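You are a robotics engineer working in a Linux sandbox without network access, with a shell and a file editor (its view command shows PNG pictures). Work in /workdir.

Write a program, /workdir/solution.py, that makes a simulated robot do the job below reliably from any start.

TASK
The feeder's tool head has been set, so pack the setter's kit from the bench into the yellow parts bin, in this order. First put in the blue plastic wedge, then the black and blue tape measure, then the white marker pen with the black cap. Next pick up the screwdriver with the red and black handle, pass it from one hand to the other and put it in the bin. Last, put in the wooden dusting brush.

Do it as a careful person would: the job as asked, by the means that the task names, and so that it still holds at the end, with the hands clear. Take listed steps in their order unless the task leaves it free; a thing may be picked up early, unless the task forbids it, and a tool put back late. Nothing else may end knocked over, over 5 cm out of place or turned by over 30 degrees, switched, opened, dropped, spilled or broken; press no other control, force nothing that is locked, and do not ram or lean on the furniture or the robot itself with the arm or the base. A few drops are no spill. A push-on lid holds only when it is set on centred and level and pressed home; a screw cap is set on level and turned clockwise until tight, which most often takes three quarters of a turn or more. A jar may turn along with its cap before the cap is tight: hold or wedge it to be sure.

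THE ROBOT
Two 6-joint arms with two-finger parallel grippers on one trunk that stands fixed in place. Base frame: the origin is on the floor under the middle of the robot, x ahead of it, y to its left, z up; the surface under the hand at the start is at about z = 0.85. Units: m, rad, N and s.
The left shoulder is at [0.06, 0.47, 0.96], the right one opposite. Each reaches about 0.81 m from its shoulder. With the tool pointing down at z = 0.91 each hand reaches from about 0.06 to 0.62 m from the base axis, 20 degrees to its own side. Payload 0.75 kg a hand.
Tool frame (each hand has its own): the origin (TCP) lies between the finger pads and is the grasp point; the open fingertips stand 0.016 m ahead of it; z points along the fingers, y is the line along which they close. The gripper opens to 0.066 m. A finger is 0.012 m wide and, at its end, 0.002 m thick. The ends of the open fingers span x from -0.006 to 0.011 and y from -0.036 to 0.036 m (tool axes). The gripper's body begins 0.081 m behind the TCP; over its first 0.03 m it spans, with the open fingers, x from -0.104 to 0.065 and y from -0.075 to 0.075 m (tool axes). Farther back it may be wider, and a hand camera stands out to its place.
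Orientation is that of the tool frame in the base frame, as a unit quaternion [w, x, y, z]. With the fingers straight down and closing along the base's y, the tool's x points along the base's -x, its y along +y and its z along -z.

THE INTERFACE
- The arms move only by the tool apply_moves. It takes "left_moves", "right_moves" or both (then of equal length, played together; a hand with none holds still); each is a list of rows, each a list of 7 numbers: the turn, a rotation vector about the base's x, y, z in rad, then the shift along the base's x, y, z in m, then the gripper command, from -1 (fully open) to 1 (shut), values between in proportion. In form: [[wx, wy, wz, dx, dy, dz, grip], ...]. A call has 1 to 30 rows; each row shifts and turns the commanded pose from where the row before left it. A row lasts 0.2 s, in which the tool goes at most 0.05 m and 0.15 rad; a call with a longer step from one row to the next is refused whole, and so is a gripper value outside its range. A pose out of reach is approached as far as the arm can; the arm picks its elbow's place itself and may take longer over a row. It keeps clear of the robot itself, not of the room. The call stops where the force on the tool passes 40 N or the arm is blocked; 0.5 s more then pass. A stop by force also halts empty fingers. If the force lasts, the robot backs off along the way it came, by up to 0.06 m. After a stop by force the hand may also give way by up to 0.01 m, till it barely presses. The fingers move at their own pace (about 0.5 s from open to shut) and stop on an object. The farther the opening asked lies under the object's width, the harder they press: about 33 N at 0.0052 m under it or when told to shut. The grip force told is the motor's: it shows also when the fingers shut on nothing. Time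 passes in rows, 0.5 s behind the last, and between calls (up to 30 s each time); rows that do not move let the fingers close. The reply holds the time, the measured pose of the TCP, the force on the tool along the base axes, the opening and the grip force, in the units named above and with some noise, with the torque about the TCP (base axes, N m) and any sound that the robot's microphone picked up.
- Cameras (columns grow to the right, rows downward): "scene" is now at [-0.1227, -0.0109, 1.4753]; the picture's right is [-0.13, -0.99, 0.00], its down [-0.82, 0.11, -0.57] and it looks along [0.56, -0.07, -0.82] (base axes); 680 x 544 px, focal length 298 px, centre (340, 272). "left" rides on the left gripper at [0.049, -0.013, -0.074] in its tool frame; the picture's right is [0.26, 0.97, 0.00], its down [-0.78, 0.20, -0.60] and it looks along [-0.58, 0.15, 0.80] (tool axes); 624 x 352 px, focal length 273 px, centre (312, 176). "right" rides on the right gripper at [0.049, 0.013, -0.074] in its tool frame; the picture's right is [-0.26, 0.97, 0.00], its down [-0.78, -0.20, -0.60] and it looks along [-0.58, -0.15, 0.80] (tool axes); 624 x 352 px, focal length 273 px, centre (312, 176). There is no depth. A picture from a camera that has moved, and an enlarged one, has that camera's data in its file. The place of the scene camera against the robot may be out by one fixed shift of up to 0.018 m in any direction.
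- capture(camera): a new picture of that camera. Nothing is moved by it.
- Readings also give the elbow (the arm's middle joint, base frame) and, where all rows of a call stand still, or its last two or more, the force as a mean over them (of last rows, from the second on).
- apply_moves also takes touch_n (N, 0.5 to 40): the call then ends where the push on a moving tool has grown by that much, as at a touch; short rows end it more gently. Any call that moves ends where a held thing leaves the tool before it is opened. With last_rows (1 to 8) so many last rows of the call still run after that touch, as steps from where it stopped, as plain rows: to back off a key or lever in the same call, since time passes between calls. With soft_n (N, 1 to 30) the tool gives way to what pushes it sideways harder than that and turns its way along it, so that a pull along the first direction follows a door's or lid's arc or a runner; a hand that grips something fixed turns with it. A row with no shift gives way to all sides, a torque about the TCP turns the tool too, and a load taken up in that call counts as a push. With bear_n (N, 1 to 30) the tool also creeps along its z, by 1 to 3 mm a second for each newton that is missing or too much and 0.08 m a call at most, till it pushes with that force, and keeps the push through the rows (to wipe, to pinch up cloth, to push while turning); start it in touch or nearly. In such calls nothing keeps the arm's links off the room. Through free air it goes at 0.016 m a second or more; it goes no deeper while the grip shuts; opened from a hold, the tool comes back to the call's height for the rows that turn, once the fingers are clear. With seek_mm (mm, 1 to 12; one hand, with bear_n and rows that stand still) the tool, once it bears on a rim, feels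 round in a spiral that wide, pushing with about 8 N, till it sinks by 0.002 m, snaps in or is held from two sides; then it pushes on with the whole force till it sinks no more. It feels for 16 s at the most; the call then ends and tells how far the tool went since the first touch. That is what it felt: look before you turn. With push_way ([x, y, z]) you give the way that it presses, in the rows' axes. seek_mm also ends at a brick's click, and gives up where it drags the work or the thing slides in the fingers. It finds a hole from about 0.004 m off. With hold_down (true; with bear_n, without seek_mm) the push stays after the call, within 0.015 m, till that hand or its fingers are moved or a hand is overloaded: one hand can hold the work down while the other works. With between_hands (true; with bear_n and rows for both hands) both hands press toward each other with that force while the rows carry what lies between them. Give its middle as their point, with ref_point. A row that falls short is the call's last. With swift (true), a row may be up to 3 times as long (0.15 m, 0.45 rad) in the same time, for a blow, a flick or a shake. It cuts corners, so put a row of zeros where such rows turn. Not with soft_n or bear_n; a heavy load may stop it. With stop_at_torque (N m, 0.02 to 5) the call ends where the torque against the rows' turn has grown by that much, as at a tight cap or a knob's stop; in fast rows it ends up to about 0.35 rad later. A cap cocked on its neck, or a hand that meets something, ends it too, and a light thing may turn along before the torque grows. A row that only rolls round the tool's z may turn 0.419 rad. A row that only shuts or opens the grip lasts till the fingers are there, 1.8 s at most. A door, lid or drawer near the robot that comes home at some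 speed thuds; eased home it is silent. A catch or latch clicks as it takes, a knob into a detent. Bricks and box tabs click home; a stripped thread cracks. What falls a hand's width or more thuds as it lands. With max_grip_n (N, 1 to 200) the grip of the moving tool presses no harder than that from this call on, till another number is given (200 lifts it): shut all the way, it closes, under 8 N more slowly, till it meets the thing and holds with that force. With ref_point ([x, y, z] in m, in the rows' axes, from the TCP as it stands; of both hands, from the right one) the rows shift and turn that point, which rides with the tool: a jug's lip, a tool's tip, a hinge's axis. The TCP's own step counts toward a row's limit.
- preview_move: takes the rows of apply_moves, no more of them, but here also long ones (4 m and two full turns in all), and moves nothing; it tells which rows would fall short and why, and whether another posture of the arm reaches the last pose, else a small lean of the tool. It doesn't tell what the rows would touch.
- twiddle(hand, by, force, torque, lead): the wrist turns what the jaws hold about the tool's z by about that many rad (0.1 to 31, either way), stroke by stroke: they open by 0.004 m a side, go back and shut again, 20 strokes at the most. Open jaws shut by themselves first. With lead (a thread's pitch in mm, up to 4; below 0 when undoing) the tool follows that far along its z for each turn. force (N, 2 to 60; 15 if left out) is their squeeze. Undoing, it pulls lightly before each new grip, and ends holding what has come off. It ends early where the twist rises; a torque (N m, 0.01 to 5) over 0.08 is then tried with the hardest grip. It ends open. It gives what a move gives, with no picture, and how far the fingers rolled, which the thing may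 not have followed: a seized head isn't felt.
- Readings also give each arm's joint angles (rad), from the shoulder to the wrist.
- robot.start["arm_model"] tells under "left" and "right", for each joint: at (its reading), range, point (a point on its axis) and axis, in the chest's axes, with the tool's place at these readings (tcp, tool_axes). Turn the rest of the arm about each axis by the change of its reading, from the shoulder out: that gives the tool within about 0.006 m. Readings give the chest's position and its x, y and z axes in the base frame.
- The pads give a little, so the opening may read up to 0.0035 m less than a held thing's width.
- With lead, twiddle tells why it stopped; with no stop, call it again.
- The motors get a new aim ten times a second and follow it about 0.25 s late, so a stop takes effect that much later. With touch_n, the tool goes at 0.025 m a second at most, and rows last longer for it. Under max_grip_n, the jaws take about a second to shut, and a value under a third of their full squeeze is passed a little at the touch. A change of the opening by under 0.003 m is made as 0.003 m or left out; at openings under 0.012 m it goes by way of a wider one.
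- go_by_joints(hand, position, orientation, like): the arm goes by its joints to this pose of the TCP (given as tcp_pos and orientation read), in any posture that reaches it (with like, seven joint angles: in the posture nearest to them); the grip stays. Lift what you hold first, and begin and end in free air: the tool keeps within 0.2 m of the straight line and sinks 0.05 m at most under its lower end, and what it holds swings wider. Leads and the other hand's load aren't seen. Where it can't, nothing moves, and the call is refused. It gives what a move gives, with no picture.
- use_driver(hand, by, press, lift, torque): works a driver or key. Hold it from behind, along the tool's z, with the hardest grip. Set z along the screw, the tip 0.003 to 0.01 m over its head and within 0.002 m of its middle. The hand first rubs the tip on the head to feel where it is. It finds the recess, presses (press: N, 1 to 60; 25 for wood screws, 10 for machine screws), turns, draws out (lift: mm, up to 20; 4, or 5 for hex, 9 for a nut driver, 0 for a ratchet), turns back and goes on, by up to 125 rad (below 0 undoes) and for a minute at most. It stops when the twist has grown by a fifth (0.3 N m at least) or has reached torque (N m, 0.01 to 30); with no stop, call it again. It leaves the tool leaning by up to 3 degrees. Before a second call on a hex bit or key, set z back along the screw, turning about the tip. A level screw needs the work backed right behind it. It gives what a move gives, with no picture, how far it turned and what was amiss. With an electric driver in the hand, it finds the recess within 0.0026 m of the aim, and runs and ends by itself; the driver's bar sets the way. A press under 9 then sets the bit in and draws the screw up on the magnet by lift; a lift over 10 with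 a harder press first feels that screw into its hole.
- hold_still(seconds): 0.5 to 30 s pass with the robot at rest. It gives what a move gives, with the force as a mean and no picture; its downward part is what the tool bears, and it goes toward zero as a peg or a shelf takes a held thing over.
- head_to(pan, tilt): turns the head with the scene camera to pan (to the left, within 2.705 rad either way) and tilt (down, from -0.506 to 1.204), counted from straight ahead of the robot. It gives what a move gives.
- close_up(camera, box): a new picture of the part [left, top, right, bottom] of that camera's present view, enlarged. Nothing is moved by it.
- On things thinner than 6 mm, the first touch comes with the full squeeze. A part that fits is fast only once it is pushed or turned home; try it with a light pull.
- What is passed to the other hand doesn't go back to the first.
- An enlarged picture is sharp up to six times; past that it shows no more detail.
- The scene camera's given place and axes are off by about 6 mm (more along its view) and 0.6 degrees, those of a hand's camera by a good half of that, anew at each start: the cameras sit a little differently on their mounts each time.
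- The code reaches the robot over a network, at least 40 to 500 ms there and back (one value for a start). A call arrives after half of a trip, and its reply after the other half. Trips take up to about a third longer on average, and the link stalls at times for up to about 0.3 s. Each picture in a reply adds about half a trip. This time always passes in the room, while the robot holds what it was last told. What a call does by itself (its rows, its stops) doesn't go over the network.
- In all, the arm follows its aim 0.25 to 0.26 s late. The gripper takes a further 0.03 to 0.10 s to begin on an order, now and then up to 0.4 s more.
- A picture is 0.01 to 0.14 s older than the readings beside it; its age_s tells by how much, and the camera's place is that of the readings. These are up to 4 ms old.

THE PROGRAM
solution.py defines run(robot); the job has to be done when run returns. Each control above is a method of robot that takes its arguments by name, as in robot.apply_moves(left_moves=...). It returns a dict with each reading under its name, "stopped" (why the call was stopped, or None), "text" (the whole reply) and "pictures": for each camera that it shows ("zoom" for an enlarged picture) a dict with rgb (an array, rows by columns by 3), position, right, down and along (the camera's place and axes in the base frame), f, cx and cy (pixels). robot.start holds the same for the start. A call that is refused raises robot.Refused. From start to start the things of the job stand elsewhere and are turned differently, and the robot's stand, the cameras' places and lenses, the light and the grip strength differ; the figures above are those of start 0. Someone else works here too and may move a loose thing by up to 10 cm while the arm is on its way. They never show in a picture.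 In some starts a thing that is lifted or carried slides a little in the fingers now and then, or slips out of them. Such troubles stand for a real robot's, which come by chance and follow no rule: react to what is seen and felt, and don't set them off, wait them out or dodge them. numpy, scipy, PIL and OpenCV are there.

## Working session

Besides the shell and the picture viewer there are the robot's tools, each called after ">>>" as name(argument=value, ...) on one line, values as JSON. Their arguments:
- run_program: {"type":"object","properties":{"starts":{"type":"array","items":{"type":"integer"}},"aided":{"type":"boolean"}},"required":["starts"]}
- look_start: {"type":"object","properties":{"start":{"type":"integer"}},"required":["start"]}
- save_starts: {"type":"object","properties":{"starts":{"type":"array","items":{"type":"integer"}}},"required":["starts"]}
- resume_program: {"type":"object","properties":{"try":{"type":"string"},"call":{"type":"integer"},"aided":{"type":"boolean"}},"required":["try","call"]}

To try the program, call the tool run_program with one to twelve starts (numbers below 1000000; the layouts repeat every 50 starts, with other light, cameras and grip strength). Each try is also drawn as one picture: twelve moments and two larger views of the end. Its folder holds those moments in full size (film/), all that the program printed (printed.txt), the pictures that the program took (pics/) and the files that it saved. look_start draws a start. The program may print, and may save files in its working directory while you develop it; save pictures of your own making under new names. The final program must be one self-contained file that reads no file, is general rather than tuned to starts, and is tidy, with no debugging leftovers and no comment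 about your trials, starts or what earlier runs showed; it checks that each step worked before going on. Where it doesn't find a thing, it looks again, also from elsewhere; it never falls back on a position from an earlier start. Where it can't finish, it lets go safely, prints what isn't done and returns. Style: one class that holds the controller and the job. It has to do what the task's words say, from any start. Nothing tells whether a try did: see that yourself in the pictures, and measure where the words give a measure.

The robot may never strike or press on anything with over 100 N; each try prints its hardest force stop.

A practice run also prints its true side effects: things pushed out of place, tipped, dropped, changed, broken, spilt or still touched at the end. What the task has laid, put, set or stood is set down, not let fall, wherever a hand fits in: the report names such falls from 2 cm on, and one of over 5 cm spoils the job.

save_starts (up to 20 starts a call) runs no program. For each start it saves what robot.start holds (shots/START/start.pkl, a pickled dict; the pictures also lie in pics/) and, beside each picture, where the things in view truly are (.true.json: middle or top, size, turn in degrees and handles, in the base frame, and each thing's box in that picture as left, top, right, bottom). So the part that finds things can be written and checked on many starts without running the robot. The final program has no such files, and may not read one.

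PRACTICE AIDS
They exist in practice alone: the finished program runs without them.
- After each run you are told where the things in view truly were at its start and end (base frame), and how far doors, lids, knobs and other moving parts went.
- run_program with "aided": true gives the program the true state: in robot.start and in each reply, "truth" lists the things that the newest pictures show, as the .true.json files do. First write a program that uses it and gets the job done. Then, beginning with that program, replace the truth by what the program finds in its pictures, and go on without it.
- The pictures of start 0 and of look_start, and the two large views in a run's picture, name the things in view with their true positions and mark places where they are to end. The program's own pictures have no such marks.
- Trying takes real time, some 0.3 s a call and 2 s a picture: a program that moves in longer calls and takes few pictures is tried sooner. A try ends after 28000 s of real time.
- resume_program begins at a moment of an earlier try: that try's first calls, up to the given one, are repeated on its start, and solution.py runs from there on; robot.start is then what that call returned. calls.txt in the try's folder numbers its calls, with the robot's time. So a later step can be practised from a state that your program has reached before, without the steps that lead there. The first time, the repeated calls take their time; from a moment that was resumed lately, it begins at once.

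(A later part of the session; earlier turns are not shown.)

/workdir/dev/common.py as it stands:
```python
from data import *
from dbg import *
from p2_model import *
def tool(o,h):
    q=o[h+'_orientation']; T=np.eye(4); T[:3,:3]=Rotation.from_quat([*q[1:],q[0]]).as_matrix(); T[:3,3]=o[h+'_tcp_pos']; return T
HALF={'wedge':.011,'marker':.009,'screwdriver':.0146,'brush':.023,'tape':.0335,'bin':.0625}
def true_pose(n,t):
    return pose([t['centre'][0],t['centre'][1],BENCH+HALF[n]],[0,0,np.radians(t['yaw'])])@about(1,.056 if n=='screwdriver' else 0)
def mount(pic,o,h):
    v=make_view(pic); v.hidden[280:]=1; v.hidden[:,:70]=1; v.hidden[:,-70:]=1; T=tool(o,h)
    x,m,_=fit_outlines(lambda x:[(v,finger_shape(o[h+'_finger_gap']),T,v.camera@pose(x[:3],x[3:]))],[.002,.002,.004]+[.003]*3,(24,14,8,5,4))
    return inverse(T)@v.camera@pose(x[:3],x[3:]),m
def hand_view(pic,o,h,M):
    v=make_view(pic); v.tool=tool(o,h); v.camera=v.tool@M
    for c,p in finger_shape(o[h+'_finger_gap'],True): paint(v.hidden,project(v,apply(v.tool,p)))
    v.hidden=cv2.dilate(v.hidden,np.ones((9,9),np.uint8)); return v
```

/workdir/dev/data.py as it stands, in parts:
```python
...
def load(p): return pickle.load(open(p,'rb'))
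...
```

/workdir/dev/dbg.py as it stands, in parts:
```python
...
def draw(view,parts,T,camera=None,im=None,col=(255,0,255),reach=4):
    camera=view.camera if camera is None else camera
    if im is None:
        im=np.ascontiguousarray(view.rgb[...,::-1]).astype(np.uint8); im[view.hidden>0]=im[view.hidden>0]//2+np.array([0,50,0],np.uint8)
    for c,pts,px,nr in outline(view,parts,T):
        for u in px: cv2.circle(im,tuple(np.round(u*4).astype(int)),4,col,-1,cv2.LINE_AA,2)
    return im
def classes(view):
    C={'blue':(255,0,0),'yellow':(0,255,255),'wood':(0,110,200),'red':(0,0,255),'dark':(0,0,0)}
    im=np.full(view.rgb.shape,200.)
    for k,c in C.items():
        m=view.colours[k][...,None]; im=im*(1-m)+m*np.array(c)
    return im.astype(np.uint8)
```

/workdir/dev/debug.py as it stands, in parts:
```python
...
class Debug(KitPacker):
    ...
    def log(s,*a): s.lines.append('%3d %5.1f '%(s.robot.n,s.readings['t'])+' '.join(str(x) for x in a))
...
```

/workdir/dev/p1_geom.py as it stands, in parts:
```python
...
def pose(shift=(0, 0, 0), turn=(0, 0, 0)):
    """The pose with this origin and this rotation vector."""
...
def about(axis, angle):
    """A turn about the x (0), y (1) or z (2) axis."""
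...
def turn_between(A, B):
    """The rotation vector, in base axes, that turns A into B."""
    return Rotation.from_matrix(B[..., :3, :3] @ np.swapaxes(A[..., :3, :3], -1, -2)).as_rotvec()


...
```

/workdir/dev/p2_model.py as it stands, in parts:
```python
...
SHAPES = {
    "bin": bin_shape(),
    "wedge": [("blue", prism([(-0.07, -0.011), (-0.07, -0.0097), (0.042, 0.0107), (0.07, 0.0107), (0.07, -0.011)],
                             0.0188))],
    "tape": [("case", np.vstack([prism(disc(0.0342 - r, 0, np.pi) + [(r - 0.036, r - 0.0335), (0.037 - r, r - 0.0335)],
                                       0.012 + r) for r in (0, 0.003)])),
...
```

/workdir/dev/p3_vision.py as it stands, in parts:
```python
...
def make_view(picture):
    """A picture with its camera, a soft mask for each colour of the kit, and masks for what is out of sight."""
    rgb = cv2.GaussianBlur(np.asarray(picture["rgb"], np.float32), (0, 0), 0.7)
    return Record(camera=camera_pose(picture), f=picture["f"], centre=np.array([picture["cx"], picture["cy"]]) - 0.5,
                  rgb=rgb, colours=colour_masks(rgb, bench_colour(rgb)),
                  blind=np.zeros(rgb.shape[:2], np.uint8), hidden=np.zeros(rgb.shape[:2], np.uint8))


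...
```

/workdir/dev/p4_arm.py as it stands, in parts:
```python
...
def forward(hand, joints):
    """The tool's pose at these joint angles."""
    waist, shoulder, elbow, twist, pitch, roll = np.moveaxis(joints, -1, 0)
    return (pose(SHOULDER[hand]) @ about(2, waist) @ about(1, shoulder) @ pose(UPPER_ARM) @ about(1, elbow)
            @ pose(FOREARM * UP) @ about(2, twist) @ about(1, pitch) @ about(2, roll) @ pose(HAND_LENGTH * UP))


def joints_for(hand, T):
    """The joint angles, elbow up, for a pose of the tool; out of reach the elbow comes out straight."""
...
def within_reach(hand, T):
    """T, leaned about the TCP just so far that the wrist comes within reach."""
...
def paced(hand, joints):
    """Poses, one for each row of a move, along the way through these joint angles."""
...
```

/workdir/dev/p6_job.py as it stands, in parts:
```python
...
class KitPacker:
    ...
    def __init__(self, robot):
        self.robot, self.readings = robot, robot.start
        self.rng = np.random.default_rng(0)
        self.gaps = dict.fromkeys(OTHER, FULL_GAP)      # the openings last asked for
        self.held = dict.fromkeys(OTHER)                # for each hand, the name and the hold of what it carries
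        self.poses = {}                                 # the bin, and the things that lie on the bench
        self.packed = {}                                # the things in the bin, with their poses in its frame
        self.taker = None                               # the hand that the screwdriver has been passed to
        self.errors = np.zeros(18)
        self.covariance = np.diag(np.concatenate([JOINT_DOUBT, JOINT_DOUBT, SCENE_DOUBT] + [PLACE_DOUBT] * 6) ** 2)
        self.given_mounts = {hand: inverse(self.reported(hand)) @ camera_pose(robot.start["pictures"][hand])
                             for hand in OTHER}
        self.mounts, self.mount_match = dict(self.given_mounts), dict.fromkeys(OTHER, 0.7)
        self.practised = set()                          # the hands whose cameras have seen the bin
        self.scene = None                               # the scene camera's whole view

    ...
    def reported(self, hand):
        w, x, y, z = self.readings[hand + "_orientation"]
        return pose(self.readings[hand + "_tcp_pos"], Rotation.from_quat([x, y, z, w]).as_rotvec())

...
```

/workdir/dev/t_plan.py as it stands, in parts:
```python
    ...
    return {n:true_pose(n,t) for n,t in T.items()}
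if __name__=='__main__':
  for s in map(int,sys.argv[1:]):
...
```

View /workdir/runs/011_start1/film.png

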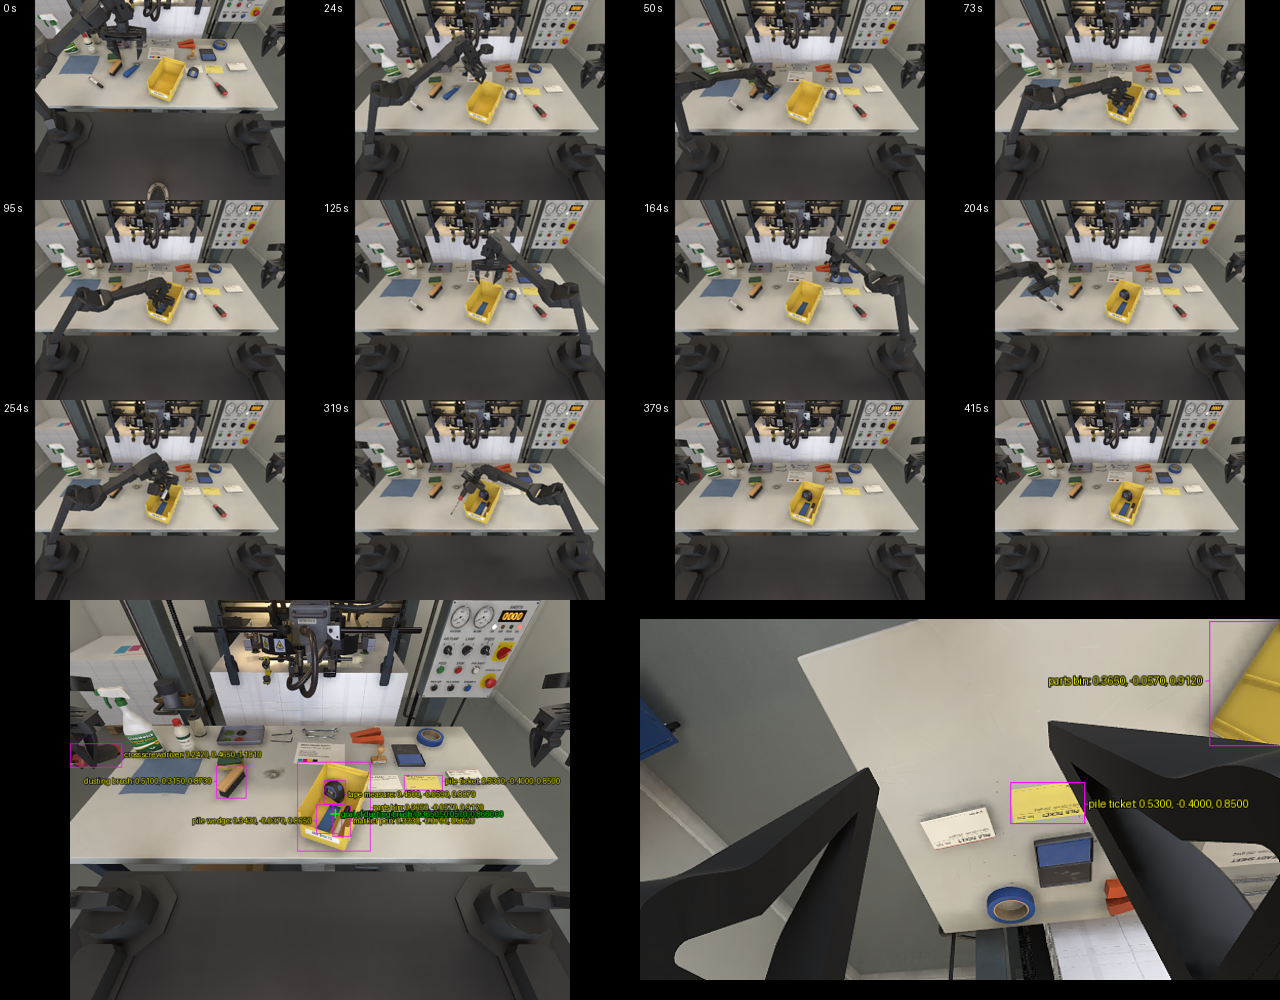

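```bash
cd /workdir; sed -n 248,400p runs/011_start1/log.txt | cut -c1-170; cat dev/dbg.py dev/mont.py dev/t_show.py; head -c 1500 runs/011_start1/calls.txt
```

```text
205 297.9       stage z 955 [0 0 0] [ 0.1 -0.3 -0. ] F [-0.1, 0.0, 6.2]
206 298.9       stage z 941 [ 0  0 -1] [ 0.1 -0.1 -0.2] F [0.1, 0.8, 6.5]
207 300.0       stage z 926 [0 0 2] [0.1 0.1 0. ] F [0.8, 0.3, 7.2]
207 300.0 ease right [0 0 2] [0.1 0.1 0. ] F [0.8, 0.3, 7.2]
208 300.0 view 38 right
208 300.0   fuse screwdriver q0.92 sh1.00 chi4  err [-6  1] -0.4
209 301.5       stage z 916 [0 0 1] [-0.  -0.   0.1] F [0.7, 1.3, 7.0]
210 302.6       stage z 903 [0 0 1] [0.1 0.  0.1] F [0.6, 1.3, 7.4]
211 303.7       stage z 889 [0 0 0] [-0.1  0.1 -0.1] F [0.5, 1.1, 6.8]
212 304.8       stage z 876 [ 0 -1 -1] [-0.  -0.  -0.2] F [-0.5, 1.6, 6.8]
212 304.8 ease right [ 0 -1 -1] [-0.  -0.  -0.2] F [-0.5, 1.6, 6.8]
214 308.1 grip right 0 -> 25.4 27.4
216 309.9 view 39 right
216 309.9 hold screwdriver q0.87 moved [-2  0  2] [-0.2  3.4 -0.6] gap 25.0
217 311.8 PLAN pass c97 [0.395 0.094 0.964] [158.9   7.  -35.9 116.8] giver at -85 taker at -16
220 319.7 view 40 right
220 319.7 hold screwdriver q0.33 moved [-2  0  1] [ 0.   9.5 -0.2] gap 24.1
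226 329.1 view 41 left
226 329.1 offer q0.17 [ 1  5 -7] [-0.   0.2  0.6]
230 333.8       stage z 960 [-5  4  3] [-0.1 -0.1  0.1] F [-6.9, 7.4, -2.9]
231 334.9       stage z 959 [0 0 4] [-0.2 -0.8  0.1] F [-11.5, 8.0, 2.9]
232 336.0       stage z 958 [ 0 -1  2] [-0.5 -0.3 -0.1] F [-10.0, 7.9, 4.1]
233 337.1       stage z 958 [ 0 -2  0] [ 0.1  0.1 -0.1] F [-8.4, 4.5, 4.6]
234 338.1       stage z 958 [ 1 -1 -1] [0.1 0.2 0.2] F [-9.1, 3.0, 5.4]
234 338.1 ease left [ 1 -1 -1] [-0.2 -0.  -0. ] F [-9.1, 3.0, 5.4]
236 341.2 grip left 0 -> 22.1 27.4
240 350.3 view 42 left
240 350.3 hold screwdriver q0.63 moved [-3  0 -1] [ 0.2 -2.5  0.2] gap 22.0
240 350.3 PLAN place left c58 [-14 -59] [-138.1  -45.8   54.9] z 944 tilt 62.9
243 359.8 view 43 left
243 359.8 hold screwdriver q0.64 moved [-1  0  0] [0.  0.2 0. ] gap 22.0
244 359.8 view 44 scene
244 359.8   discover bin False
246 365.9 view 45 scene
246 365.9   fuse bin q0.88 sh1.00 chi82 REJECT err [ 6 23] -1.7
246 365.9   fuse bin q0.87 sh1.00 chi89 REJECT err [ 6 23] -1.7
246 365.9   fuse bin q0.87 sh1.00 chi0  err [-2  2] -0.1
246 365.9   discover bin True
246 365.9 PLAN place left c58 [-11 -61] [-141.4  -45.    57.3] z 942 tilt 61.2
248 372.2 view 46 left
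248 372.2 hold screwdriver q0.60 moved [-1  0 -1] [-0.   0.5 -0. ] gap 22.0
249 372.2 view 47 scene
249 372.2   discover bin False
251 378.4 view 48 scene
251 378.4   fuse bin q0.87 sh1.00 chi0  err [-3  2] -0.2
251 378.4 PLAN place left c59 [ -8 -58] [-142.7  -44.6   57.1] z 943 tilt 61.0
253 384.3 view 49 left
253 384.3 hold screwdriver q0.63 moved [ 1  0 -1] [-0.   0.2 -0. ] gap 22.0
254 384.3 view 50 scene
254 384.3   discover bin False
256 390.5 view 51 scene
256 390.5   fuse bin q0.88 sh1.00 chi0  err [-3  2] -0.3
256 390.5 PLAN place left c60 [ -8 -59] [-142.   -42.8   56.9] z 942 tilt 61.0
258 396.3 view 52 left
258 396.3 hold screwdriver q0.61 moved [0 0 0] [-0. -0. -0.] gap 22.0
259 396.3 view 53 scene
259 396.3   discover bin False
261 402.7 view 54 scene
261 402.7   fuse bin q0.88 sh1.00 chi0  err [-3  2] -0.3
261 402.7 PLAN place left c82 [-11 -47] [-134.9  -45.    57.3] z 960 tilt 60.6
263 408.5 view 55 left
263 408.5 hold screwdriver q0.62 moved [0 0 0] [ 0. -0. -0.] gap 22.0
264 408.5 view 56 scene
264 408.5   discover bin False
266 414.8 view 57 scene
266 414.8   fuse bin q0.89 sh1.00 chi0  err [-3  2] -0.3
266 414.8 errors [-0.5 -0.1  0.3  1.2  0.  -0.8 -0.5  0.2 -0.2  0.8  1.7 -2. ] [  2   9 -11] mount {'left': np.float64(1.0), 'right': np.float64(1.0)} cpu 34.607697899
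from p3_vision import *
def draw(view,parts,T,camera=None,im=None,col=(255,0,255),reach=4):
    camera=view.camera if camera is None else camera
    if im is None:
        im=np.ascontiguousarray(view.rgb[...,::-1]).astype(np.uint8); im[view.hidden>0]=im[view.hidden>0]//2+np.array([0,50,0],np.uint8)
    for c,pts,px,nr in outline(view,parts,T):
        for u in px: cv2.circle(im,tuple(np.round(u*4).astype(int)),4,col,-1,cv2.LINE_AA,2)
    return im
def classes(view):
    C={'blue':(255,0,0),'yellow':(0,255,255),'wood':(0,110,200),'red':(0,0,255),'dark':(0,0,0)}
    im=np.full(view.rgb.shape,200.)
    for k,c in C.items():
        m=view.colours[k][...,None]; im=im*(1-m)+m*np.array(c)
    return im.astype(np.uint8)
import sys,cv2,numpy as np
out,cols,w=sys.argv[1],int(sys.argv[2]),int(sys.argv[3])
ims=[cv2.imread(f) for f in sys.argv[4:]]
ims=[cv2.resize(i,(w,int(i.shape[0]*w/i.shape[1])),interpolation=cv2.INTER_AREA) for i in ims]
h=max(i.shape[0] for i in ims)
ims=[np.pad(i,((0,h-i.shape[0]),(0,0),(0,0))) for i in ims]
for i,f in zip(ims,sys.argv[4:]): cv2.putText(i,f.split('/')[-1][:-4],(3,14),0,0.45,(255,0,255),1)
while len(ims)%cols: ims.append(ims[0]*0)
cv2.imwrite(out,np.vstack([np.hstack(ims[i:i+cols]) for i in range(0,len(ims),cols)]))
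from common import *
import glob
SP=[.02,.02,.01,.03,.03,.15]
ims=[]
#_poses('screwdriver')[0])
for n,key in(('tape','tape'),):
  for d in sorted(glob.glob('/workdir/runs/005_*')):
    L=load(d+'/log.pkl'); tr={}
    for e in L: tr.update(truth(e['truth']))
    e=[e for e in L if key in e['tag']][0]
    v=make_view(e['pic']); P=true_pose(n,tr[n])
    s=search(v,n,resting_poses(n)[:1],[P[:2,3]],SP)
    im=draw(v,SHAPES[n],s.pose)
    c=project(v,[s.pose[:3,3]])[0].astype(int); r=170 if n=='tape' else 250
    im=cv2.getRectSubPix(im,(2*r,2*r),(float(c[0]),float(c[1])))
    im=cv2.resize(im,(450,450)); cv2.putText(im,'%.2f %.2f'%(s.quality,s.matched),(5,20),0,.7,(0,0,255),2); ims.append(im)
cv2.imwrite('../tmp/a.png',grid(ims,4))
1 2.9 s apply_moves
2 4.2 s apply_moves
3 5.6 s head_to
4 5.9 s capture
5 8.0 s close_up
6 15.7 s close_up
7 20.3 s apply_moves
8 24.4 s apply_moves
9 24.7 s capture
10 28.1 s apply_moves
11 28.4 s capture
12 32.8 s apply_moves
13 33.1 s capture
14 34.8 s apply_moves
15 38.2 s apply_moves
16 38.5 s capture
17 40.0 s apply_moves
18 41.4 s apply_moves
19 42.5 s apply_moves
20 43.6 s apply_moves
21 44.8 s apply_moves
22 45.9 s apply_moves
23 46.9 s apply_moves
24 47.3 s capture
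25 48.5 s apply_moves
26 49.6 s apply_moves
27 50.6 s apply_moves
28 52.3 s apply_moves
29 53.7 s apply_moves
30 55.5 s apply_moves
31 55.9 s capture
32 59.3 s apply_moves
33 59.7 s capture
34 60.2 s close_up
35 62.2 s apply_moves
36 63.2 s apply_moves
37 64.3 s apply_moves
38 65.3 s apply_moves
39 66.4 s apply_moves
40 67.5 s apply_moves
41 68.5 s apply_moves
42 69.6 s apply_moves
43 70.6 s apply_moves
44 71.7 s apply_moves
45 72.7 s apply_moves
46 73.8 s apply_moves
47 74.9 s apply_moves
48 76.5 s apply_moves
49 76.8 s capture
50 78.7 s apply_moves
51 79.0 s capture
52 79.5 s close_up
53 81.4 s apply_moves
54 82.5 s apply_moves
55 83.6 s apply_moves
56 84.7 s apply_moves
57 85.7 s apply_moves
58 86.8 s apply_moves
59 88.0 s apply_moves
60 89.0 s apply_moves
61 90.1 s apply_moves
62 91.2 s apply_moves
63 92.2 s apply_moves
64 93.3 s apply_moves
65 94.3 s apply_moves
66 95.3 s apply_moves
67 96.4 s apply_moves
68 97.5 s apply_moves
69 99.1 s apply_moves
70 100.8 s apply_moves
71 102.5 s apply_moves
72 104
```

```bash
cd /workdir/dev; cat > sv.py <<'E'
"""sv.py run idx[,idx..] [cols] [width] [c] -> tmp/a.png ; draws best sighting per name"""
import sys,pickle,glob
from dbg import *
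def load_view(r):
    p=dict(r['pic']); p['rgb']=cv2.imdecode(p['rgb'],1)[...,::-1]
    v=make_view(p); v.camera=r['camera']; h,w=v.blind.shape
    v.blind=np.unpackbits(r['blind'])[:h*w].reshape(h,w); v.hidden=v.blind.copy(); v.raw=p['rgb']
    return v
def views(run): return pickle.load(open(glob.glob('/workdir/runs/%s*/log.pkl'%run)[0],'rb'))
if __name__=='__main__':
    V=views(sys.argv[1]); idx=[int(i) for i in sys.argv[2].split(',')]
    cols=int(sys.argv[3]) if len(sys.argv)>3 else 2; W=int(sys.argv[4]) if len(sys.argv)>4 else 624
    opt=sys.argv[5] if len(sys.argv)>5 else ''
    ims=[]
    for i in idx:
        r=V[i]; v=load_view(r)
        im=classes(v) if 'c' in opt else np.ascontiguousarray(v.raw[...,::-1])
        if 'b' in opt: im=np.clip(255*(im/255.)**0.6,0,255).astype(np.uint8)
        best={}
        for s in r['seen']:
            if s[0] not in best or s[4]>best[s[0]][4]: best[s[0]]=s
        txt='%d %s '%(i,r['tag'])
        for n,s in best.items():
            if s[5]<0.1 or 'n' in opt: continue
            v.camera=s[1]; im=draw(v,SHAPES[n],s[3],im=im,col=(255,0,255) if s[4]>.58 else (0,0,255))
            if 'g' in opt: im=draw(v,SHAPES[n],s[2],im=im,col=(0,255,0))
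            txt+='%s%.2f '%(n[:3],s[4])
        if 'h' in opt:
            cs,_=cv2.findContours(v.blind,cv2.RETR_LIST,cv2.CHAIN_APPROX_NONE); cv2.drawContours(im,cs,-1,(0,200,0),1)
        im=cv2.resize(im,(W,round(im.shape[0]*W/im.shape[1])),interpolation=cv2.INTER_AREA)
        cv2.putText(im,txt,(3,14),0,.45,(0,255,255),1); ims.append(im)
    rows=[]
    for k in range(0,len(ims),cols):
        row=ims[k:k+cols]; h=max(i.shape[0] for i in row)
        row=[np.pad(i,((0,h-i.shape[0]),(0,0),(0,0))) for i in row]; row+=[row[0]*0]*(cols-len(row)); rows.append(np.hstack(row))
    cv2.imwrite('/workdir/tmp/a.png',np.vstack(rows))
E
python3 sv.py 011 18,39,40,41,42,43,44,36 2 624 h
```

```text
(no output)
```

View /workdir/tmp/a.png

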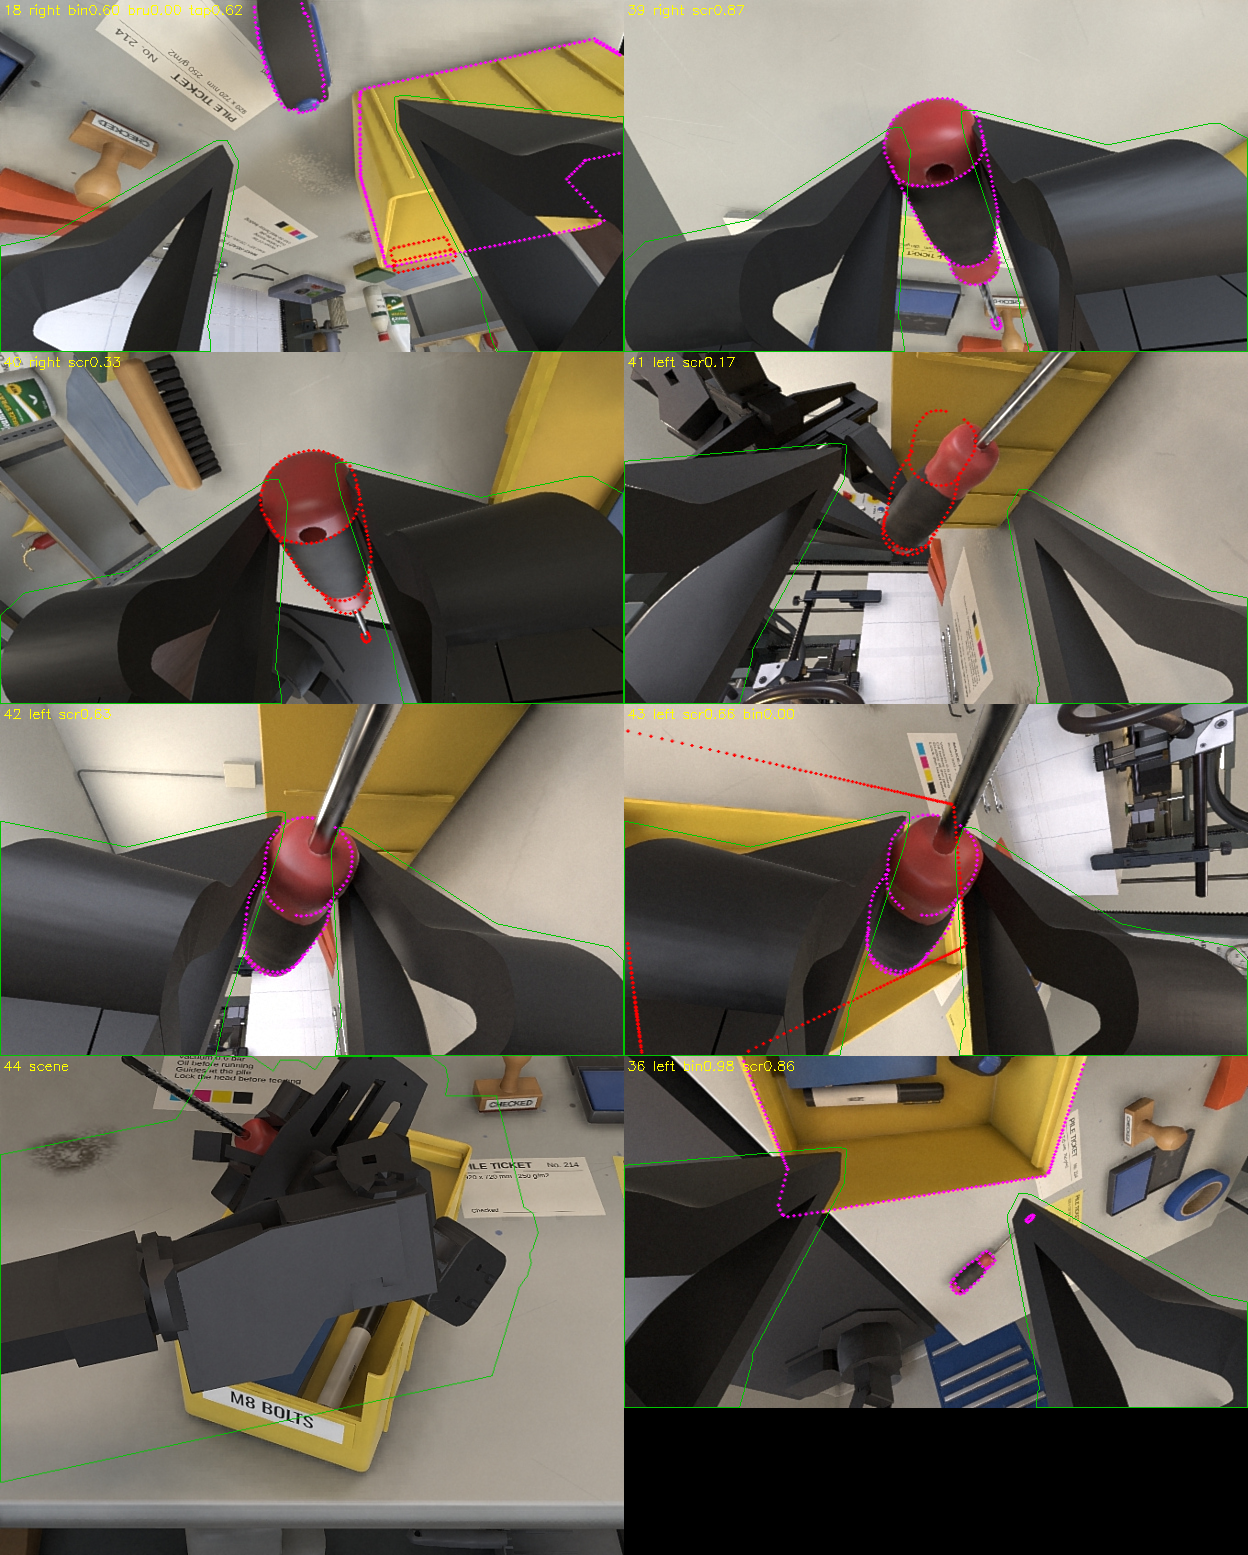

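```bash
cd /workdir/dev; cat build.sh; cat > e7.py <<'E'
from p4_arm import *
#---8<---
import pickle
def run(robot):
    L=[]; rng=np.random.default_rng(3)
    def rep(o,h):
        w,x,y,z=o[h+'_orientation']; return pose(o[h+'_tcp_pos'],Rotation.from_quat([x,y,z,w]).as_rotvec())
    def keep(o,h,c,tag): L.append(dict(h=h,c=c.copy(),tag=tag,o={k:v for k,v in o.items() if k not in('pictures','truth')}))
    keep(robot.start,'left',np.zeros(6),'start')
    for h in ('left','right'):
        sg=1 if h=='left' else -1
        T=pose([0.25,sg*0.47,1.16])@about(1,np.pi); x,y,z,w=Rotation.from_matrix(T[:3,:3]).as_quat()
        o=robot.go_by_joints(hand=h,position=T[:3,3].tolist(),orientation=[w,x,y,z]); keep(o,h,joints_for(h,T),'gbj')
    for h in ('left','right'):
        sg=1 if h=='left' else -1
        c=joints_for(h,pose([0.25,sg*0.47,1.16])@about(1,np.pi))
        def go(new,tag):
            nonlocal c
            P=paced(h,np.array([c,new]))
            for f in range(0,len(P)-1,30):
                p=P[f:f+31]; rows=np.hstack([turn_between(p[:-1],p[1:]),np.diff(p[:,:3,3],axis=0),-np.ones((len(p)-1,1))])
                o=robot.apply_moves(**{h+'_moves':rows.tolist()})
            c=new; keep(o,h,c,tag)
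        for p,yaw in (((0.35,0.45,1.05),0),((0.4,0.2,1.06),1.0),((0.4,0.0,1.05),-0.5),((0.5,-0.03,1.05),0.5))[:4 if h=='left' else 2]:
            T=within_reach(h,pose([p[0],sg*p[1],p[2]])@about(2,yaw)@about(1,np.pi)); b=joints_for(h,T)
            go(b,'far')
            s=rng.choice([-1,1],6); s[1]=-1; s[2]=1
            for k in (1,2,3,4,5,6,5,4,3,2,1,0,-0.3):
                go(b+s*k*np.array([.012,.012,.015,.03,.03,.03]),'step')
            o=robot.hold_still(seconds=3); keep(o,h,c,'still')
        go(joints_for(h,pose([0.25,sg*0.47,1.16])@about(1,np.pi)),'far')
    pickle.dump(L,open('log.pkl','wb'))
E
./build.sh p1_geom.py p2_model.py p4_arm.py e7.py
```

```text
#!/bin/bash
# usage: build.sh file...   (dev import headers up to the #---8<--- mark are dropped)
for f in "$@"; do if grep -q '^#---8<---' $f; then sed '1,/^#---8<---/d' $f; else cat $f; fi; done > /workdir/solution.py
```

>>> run_program(starts=[1,2], aided=true)

```text
start 1: the program ran to its end; ended at 133 s after 94 calls; force stops 0; side effects: none; picture: runs/012_start1/film.png
truly, at the start (base frame, m): pile wedge middle [0.502, 0.203, 0.861], turned 148.0 degrees; parts bin middle [0.372, -0.045, 0.912], turned -114.0 degrees; tape measure middle [0.462, -0.229, 0.883], turned 69.0 degrees; marker pen middle [0.382, 0.424, 0.859], turned -127.0 degrees; cross screwdriver middle [0.383, -0.373, 0.865], turned 23.0 degrees; dusting brush middle [0.51, 0.315, 0.873], turned 161.0 degrees; pile ticket middle [0.53, -0.4, 0.85], its own corners [[0.495, -0.335, 0.85], [0.489, -0.461, 0.85], [0.565, -0.465, 0.85], [0.571, -0.339, 0.851]], 100% lying open; ticket pad middle [0.55, -0.57, 0.855], turned -86.0 degrees; pile ticket middle [0.53, -0.25, 0.85], its own corners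 [[0.49, -0.188, 0.85], [0.494, -0.315, 0.85], [0.57, -0.312, 0.851], [0.566, -0.185, 0.85]], 100% lying open
truly, at the end (base frame, m): pile wedge middle [0.502, 0.203, 0.861], turned 148.0 degrees; parts bin middle [0.372, -0.045, 0.912], turned -114.0 degrees; tape measure middle [0.462, -0.229, 0.883], turned 69.0 degrees; marker pen middle [0.382, 0.424, 0.859], turned -127.0 degrees; cross screwdriver middle [0.383, -0.373, 0.865], turned 23.0 degrees; dusting brush middle [0.51, 0.315, 0.873], turned 161.0 degrees; pile ticket middle [0.53, -0.4, 0.85], its own corners [[0.495, -0.335, 0.85], [0.489, -0.461, 0.85], [0.565, -0.465, 0.85], [0.571, -0.339, 0.851]], 100% lying open; ticket pad middle [0.55, -0.57, 0.855], turned -86.0 degrees

start 2: the program ran to its end; ended at 126 s after 94 calls; force stops 0; side effects: none; picture: runs/012_start2/film.png
truly, at the start (base frame, m): pile wedge middle [0.582, 0.199, 0.861], turned -137.0 degrees; parts bin middle [0.48, 0.05, 0.912], turned -90.0 degrees; tape measure middle [0.464, -0.08, 0.883], turned 121.0 degrees; marker pen middle [0.395, 0.377, 0.859], turned 142.0 degrees; cross screwdriver middle [0.474, -0.181, 0.865], turned -175.0 degrees; dusting brush middle [0.579, 0.408, 0.873], turned 7.0 degrees
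truly, at the end (base frame, m): pile wedge middle [0.582, 0.199, 0.861], turned -137.0 degrees; parts bin middle [0.451, 0.042, 0.912], turned -90.0 degrees; tape measure middle [0.464, -0.08, 0.883], turned 121.0 degrees; marker pen middle [0.395, 0.377, 0.859], turned 142.0 degrees; cross screwdriver middle [0.474, -0.181, 0.865], turned -175.0 degrees; dusting brush middle [0.579, 0.408, 0.873], turned 7.0 degrees
```

```bash
cd /workdir/dev; cat > a7.py <<'E'
from p4_arm import *
import pickle,sys
np.set_printoptions(precision=1,suppress=True,linewidth=200)
def rep(o,h):
    w,x,y,z=o[h+'_orientation']; return pose(o[h+'_tcp_pos'],Rotation.from_quat([x,y,z,w]).as_rotvec())
def jac(h,q):
    T=forward(h,q); S=forward(h,q+1e-5*np.eye(6)); return np.hstack([(S-T)[:,:3,3],turn_between(T,S)]).T/1e-5
for st in sys.argv[1:]:
    L=pickle.load(open('/workdir/runs/012_start%s/log.pkl'%st,'rb')); print('start',st); qp=None
    for e in L[1:48]:
        h,o=e['h'],e['o']; q=joints_for(h,rep(o,h)); J=jac(h,q); tau=J.T@np.concatenate([o[h+'_force'],o[h+'_torque']])
        print('%-5s %s'%(e['tag'],h[0]),'dq',' '.join('%4.0f'%v for v in np.clip((q-qp)*1000,-999,999)) if qp is not None else '',' e',' '.join('%5.1f'%v for v in (e['c']-q)*1000),' tau',' '.join('%5.2f'%v for v in tau),'' if 'short' not in o['text'] else 'SHORT'); qp=q
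print(L[1]['o']['text']); print(joints_for('left',rep(L[1]['o'],'left')).round(3).tolist())
E
python3 a7.py 1
```

```text
start 1
gbj   l dq   e   5.6 -22.7   5.2   0.1  -4.5   3.6  tau -0.14  0.02 -3.89 -0.23 -1.55 -0.02 
gbj   r dq    8   -3    3   -2  -11    9  e  -2.0 -20.1   2.1   2.1   6.0  -5.3  tau -0.13  0.16 -3.39 -0.08 -2.38 -0.01 
far   l dq  -69  246  153    2 -409  -73  e  -1.5   3.8  -1.4   0.1  -4.5  -1.5  tau  0.19 -1.31 -2.22  0.13 -0.17  0.04 
step  l dq    1    4    8  -23  -29   23  e   9.5 -11.9   5.6  -6.8  -5.4   5.9  tau -0.33 -1.22 -3.09 -0.18 -0.82 -0.01 
step  l dq   15   -1   18  -32  -30   27  e   6.3 -23.3   2.6  -4.7  -5.4   9.1  tau -0.36 -0.73 -3.91 -0.36 -1.69 -0.04 
step  l dq   16   -6   16  -31  -30   40  e   2.5 -29.1   1.7  -3.7  -4.9  -1.3  tau -0.47 -0.27 -4.70 -0.51 -2.53  0.00 
step  l dq   13  -14   14  -26  -30   28  e   1.7 -27.2   3.1  -7.9  -5.3   1.2  tau  0.08 -0.06 -4.61 -0.24 -2.63 -0.03 
step  l dq   16  -11   15  -37  -26   31  e  -2.0 -28.0   3.1  -0.4  -9.1   0.3  tau  0.30 -0.15 -4.78 -0.26 -2.62  0.00 
step  l dq    8  -11   13  -24  -30   26  e   2.1 -28.7   5.5  -6.3  -9.2   4.0  tau  0.02  0.01 -4.00 -0.30 -2.23  0.01 
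step  l dq   -4   -2    1   21   18  -21  e  -6.1 -15.1 -10.4   2.7   2.7  -5.2  tau  0.18  1.50  2.18  0.24  0.06  0.00 
step  l dq  -12    1  -11   30   29  -31  e  -6.1  -3.7 -13.9   3.0   3.3  -4.2  tau  0.03  1.02  3.97  0.30  1.57  0.02 
step  l dq  -15    3  -10   32   26  -29  e  -3.3   5.2 -19.3   0.5   7.4  -5.6  tau  0.10  1.20  5.09  0.31  2.15 -0.01 
step  l dq   -9   18  -22   27   33  -28  e  -6.1  -0.7 -12.3   3.4   4.4  -8.1  tau -0.15  0.90  4.81 -0.00  2.22  0.02 
step  l dq  -14    9  -11   28   27  -38  e  -3.8   2.1 -16.5   5.2   7.0  -0.6  tau  0.28  0.98  4.75  0.22  2.07  0.01 
step  l dq  -17   16  -20   36   35  -28  e   1.0  -2.2 -11.9  -1.2   2.0  -3.0  tau  0.34  1.05  4.79  0.20  2.01  0.03 
step  l dq    0    1   -2    8    5   -8  e  -3.1   0.5 -14.9   0.2   5.9  -4.0  tau  0.29  0.60  3.46  0.09  1.39 -0.00 
still l dq   -1    1   -2   -0    2   -1  e  -2.5  -0.1 -12.7   0.2   4.2  -3.4  tau  0.01  0.27  2.79  0.05  1.31 -0.02 
far   l dq -597  479 -604   -8  121 -999  e  -4.1   4.1 -29.1  -1.1  12.4  -7.1  tau -0.15  2.08  6.08  0.06  3.47  0.04 
step  l dq    2    2   -4  -28   -9  -34  e   5.6 -10.2 -10.2  -2.9  -9.0  -3.6  tau -0.70  1.42  4.47 -0.19  3.14  0.04 
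step  l dq   13   -2    3  -31  -34  -30  e   4.7 -20.5   2.1  -2.4  -4.8  -3.4  tau -0.25 -1.27 -3.28 -0.13 -1.67  0.02 
step  l dq   12    0    9  -27  -25  -31  e   4.7 -32.6   7.9  -5.3  -9.8  -2.3  tau -0.04 -1.06 -4.88 -0.12 -3.12  0.07 
step  l dq   11    0   13  -29  -31  -28  e   5.3 -44.7   9.5  -5.9  -9.0  -3.8  tau -0.08 -0.77 -5.88 -0.32 -4.08  0.04 
step  l dq   15  -10   15  -32  -26  -33  e   2.2 -46.8   9.9  -3.5 -13.4  -0.8  tau  0.48 -0.77 -6.00 -0.16 -4.17 -0.04 
step  l dq    9  -16   19  -25  -36  -29  e   5.5 -43.2   6.1  -8.3  -7.4  -1.8  tau  0.24 -0.61 -5.32 -0.26 -3.69  0.02 
step  l dq   -6    0   -0   24   18   21  e  -0.6 -31.4  -8.5  -2.6   4.6   7.6  tau  0.47  2.74  1.45  0.26 -0.56 -0.08 
step  l dq  -11   -1  -11   27   35   27  e  -1.3 -18.0 -12.7   0.6  -0.6  11.1  tau  0.18  2.87  4.88  0.33  2.10 -0.04 
step  l dq  -11    0   -7   28   22   34  e  -2.1  -6.4 -21.0   2.3   7.3   7.4  tau  0.15  2.50  5.60  0.24  2.84 -0.07 
step  l dq  -11    2  -12   31   24   32  e  -2.8   3.5 -24.0   1.7  12.9   5.9  tau  0.39  2.08  6.39  0.31  3.73 -0.02 
step  l dq  -12   17  -22   30   36   33  e  -2.6  -1.8 -17.3   2.2   7.0   2.7  tau  0.69  1.97  5.78  0.36  3.29 -0.04 
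step  l dq  -10    8  -12   28   29   31  e  -4.5   1.7 -20.3   4.3   8.1   1.8  tau  0.54  1.96  6.08  0.16  3.54 -0.03 
step  l dq   -2    4   -3   11   10   11  e  -6.2   1.3 -21.3   2.1   7.2   0.2  tau  0.78  1.84  5.98  0.22  3.53 -0.03 
still l dq   -2    3   -6    0    3    3  e  -4.4  -1.7 -15.7   2.1   4.5  -2.4  tau -0.00  0.88  3.67 -0.06  2.29  0.05 
far   l dq -270  398 -582   -4 -109  999  e  -4.1   2.4 -27.0  -2.5  -2.9   6.1  tau  0.80  3.95  7.62  0.22  6.81 -0.04 
step  l dq    6    8    2  -27   16   35  e   2.1 -18.0 -14.0  -5.6  10.6   1.3  tau -0.13 -3.10 -5.07  0.00 -4.24  0.03 
step  l dq   12   -2   10  -35   30   30  e   1.6 -28.4  -9.3  -0.9  10.4   1.8  tau -0.31 -3.17 -5.93 -0.16 -5.23 -0.02 
step  l dq   10    1   16  -28   29   30  e   3.4 -41.1 -10.7  -3.2  11.3   1.3  tau  0.15 -2.76 -7.48 -0.12 -7.24 -0.04 
step  l dq   11   -0    3  -29   45   26  e   3.9 -52.8   1.1  -4.5  -3.5   5.8  tau  0.58  1.45 -2.00  0.26 -3.44 -0.03 
step  l dq   12  -18   18  -29   19   31  e   4.1 -47.2  -1.5  -5.9   7.6   4.4  tau  0.86 -2.29 -7.26 -0.01 -7.20 -0.08 
step  l dq   12  -15   20  -31   28   31  e   4.0 -44.0  -6.1  -4.5   9.7   3.6  tau  0.74 -2.06 -6.57 -0.09 -6.45 -0.04 
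step  l dq   -5   -0  -16   24   -9  -23  e  -3.3 -31.8  -4.8   1.5 -11.1  -3.9  tau -0.03  4.24  5.03  0.24  3.35  0.05 
step  l dq  -14   -1  -15   30  -33  -35  e  -1.1 -19.1  -4.7   2.0  -8.3   1.3  tau -0.44  3.80  6.30  0.09  5.18  0.05 
step  l dq  -10    3  -15   28  -34  -29  e  -3.0 -10.3  -4.3   4.2  -4.1  -0.2  tau  0.35  1.95  4.51  0.23  4.26  0.07 
step  l dq  -10   17  -23   29  -19  -26  e  -4.6 -15.3   4.0   5.1 -15.3  -4.5  tau  0.36  1.88  4.22  0.14  4.08  0.02 
step  l dq  -12   11  -14   31  -28  -31  e  -4.2 -13.9   3.4   3.7 -17.5  -3.0  tau  0.27  4.02  7.47  0.11  6.72  0.02 
step  l dq  -12    6   -2   30  -41  -26  e  -3.7  -7.5  -9.2   3.9  -7.0  -7.4  tau -0.19  4.07  7.31 -0.12  6.46  0.04 
step  l dq   -3    5   -8   11  -10  -14  e  -4.0  -8.8  -5.2   1.7  -5.9  -2.2  tau  0.40  1.29  3.34  0.04  3.46  0.01 
still l dq   -2    2   -3    2   -1   -1  e  -2.3 -11.1  -2.5  -0.0  -4.5  -1.1  tau -0.01  0.38  2.36 -0.06  2.78  0.05 
t: 2.1
left_tcp_pos: [0.2541, 0.4689, 1.1571]
left_orientation: [-0.011, 0.001, 1.0, 0.0]
left_force: [9.9, -0.9, 11.9]
left_torque: [-0.08, 0.38, 0.02]
left_finger_gap: 0.0661
left_finger_force: 0.1
left_joint angles: [0.005, -0.473, 0.0, 1.695, 0.002, 1.943, 0.002]
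left_elbow: [-0.0241, 0.47, 1.2541]
right_tcp_pos: [0.3005, -0.4703, 1.1585]
right_orientation: [-0.003, 0.002, 1.0, -0.001]
right_force: [-1.0, 0.5, -2.2]
right_torque: [0.05, -0.29, 0.0]
right_finger_gap: 0.0661
right_finger_force: 0.1
right_joint angles: [0.0, -0.335, 0.0, 1.583, -0.002, 1.902, 0.003]
right_elbow: [0.0169, -0.47, 1.263]
chest position: [0.0, 0.0001, 0.9599]
chest axes: [[1.0, 0.0001, 0.0], [-0.0001, 1.0, 0.0], [0.0, 0.0, 1.0]]
head pan, tilt: [0.009, 1.011]
[-0.006, -0.473, 1.695, -0.0, 1.942, -0.004]
```

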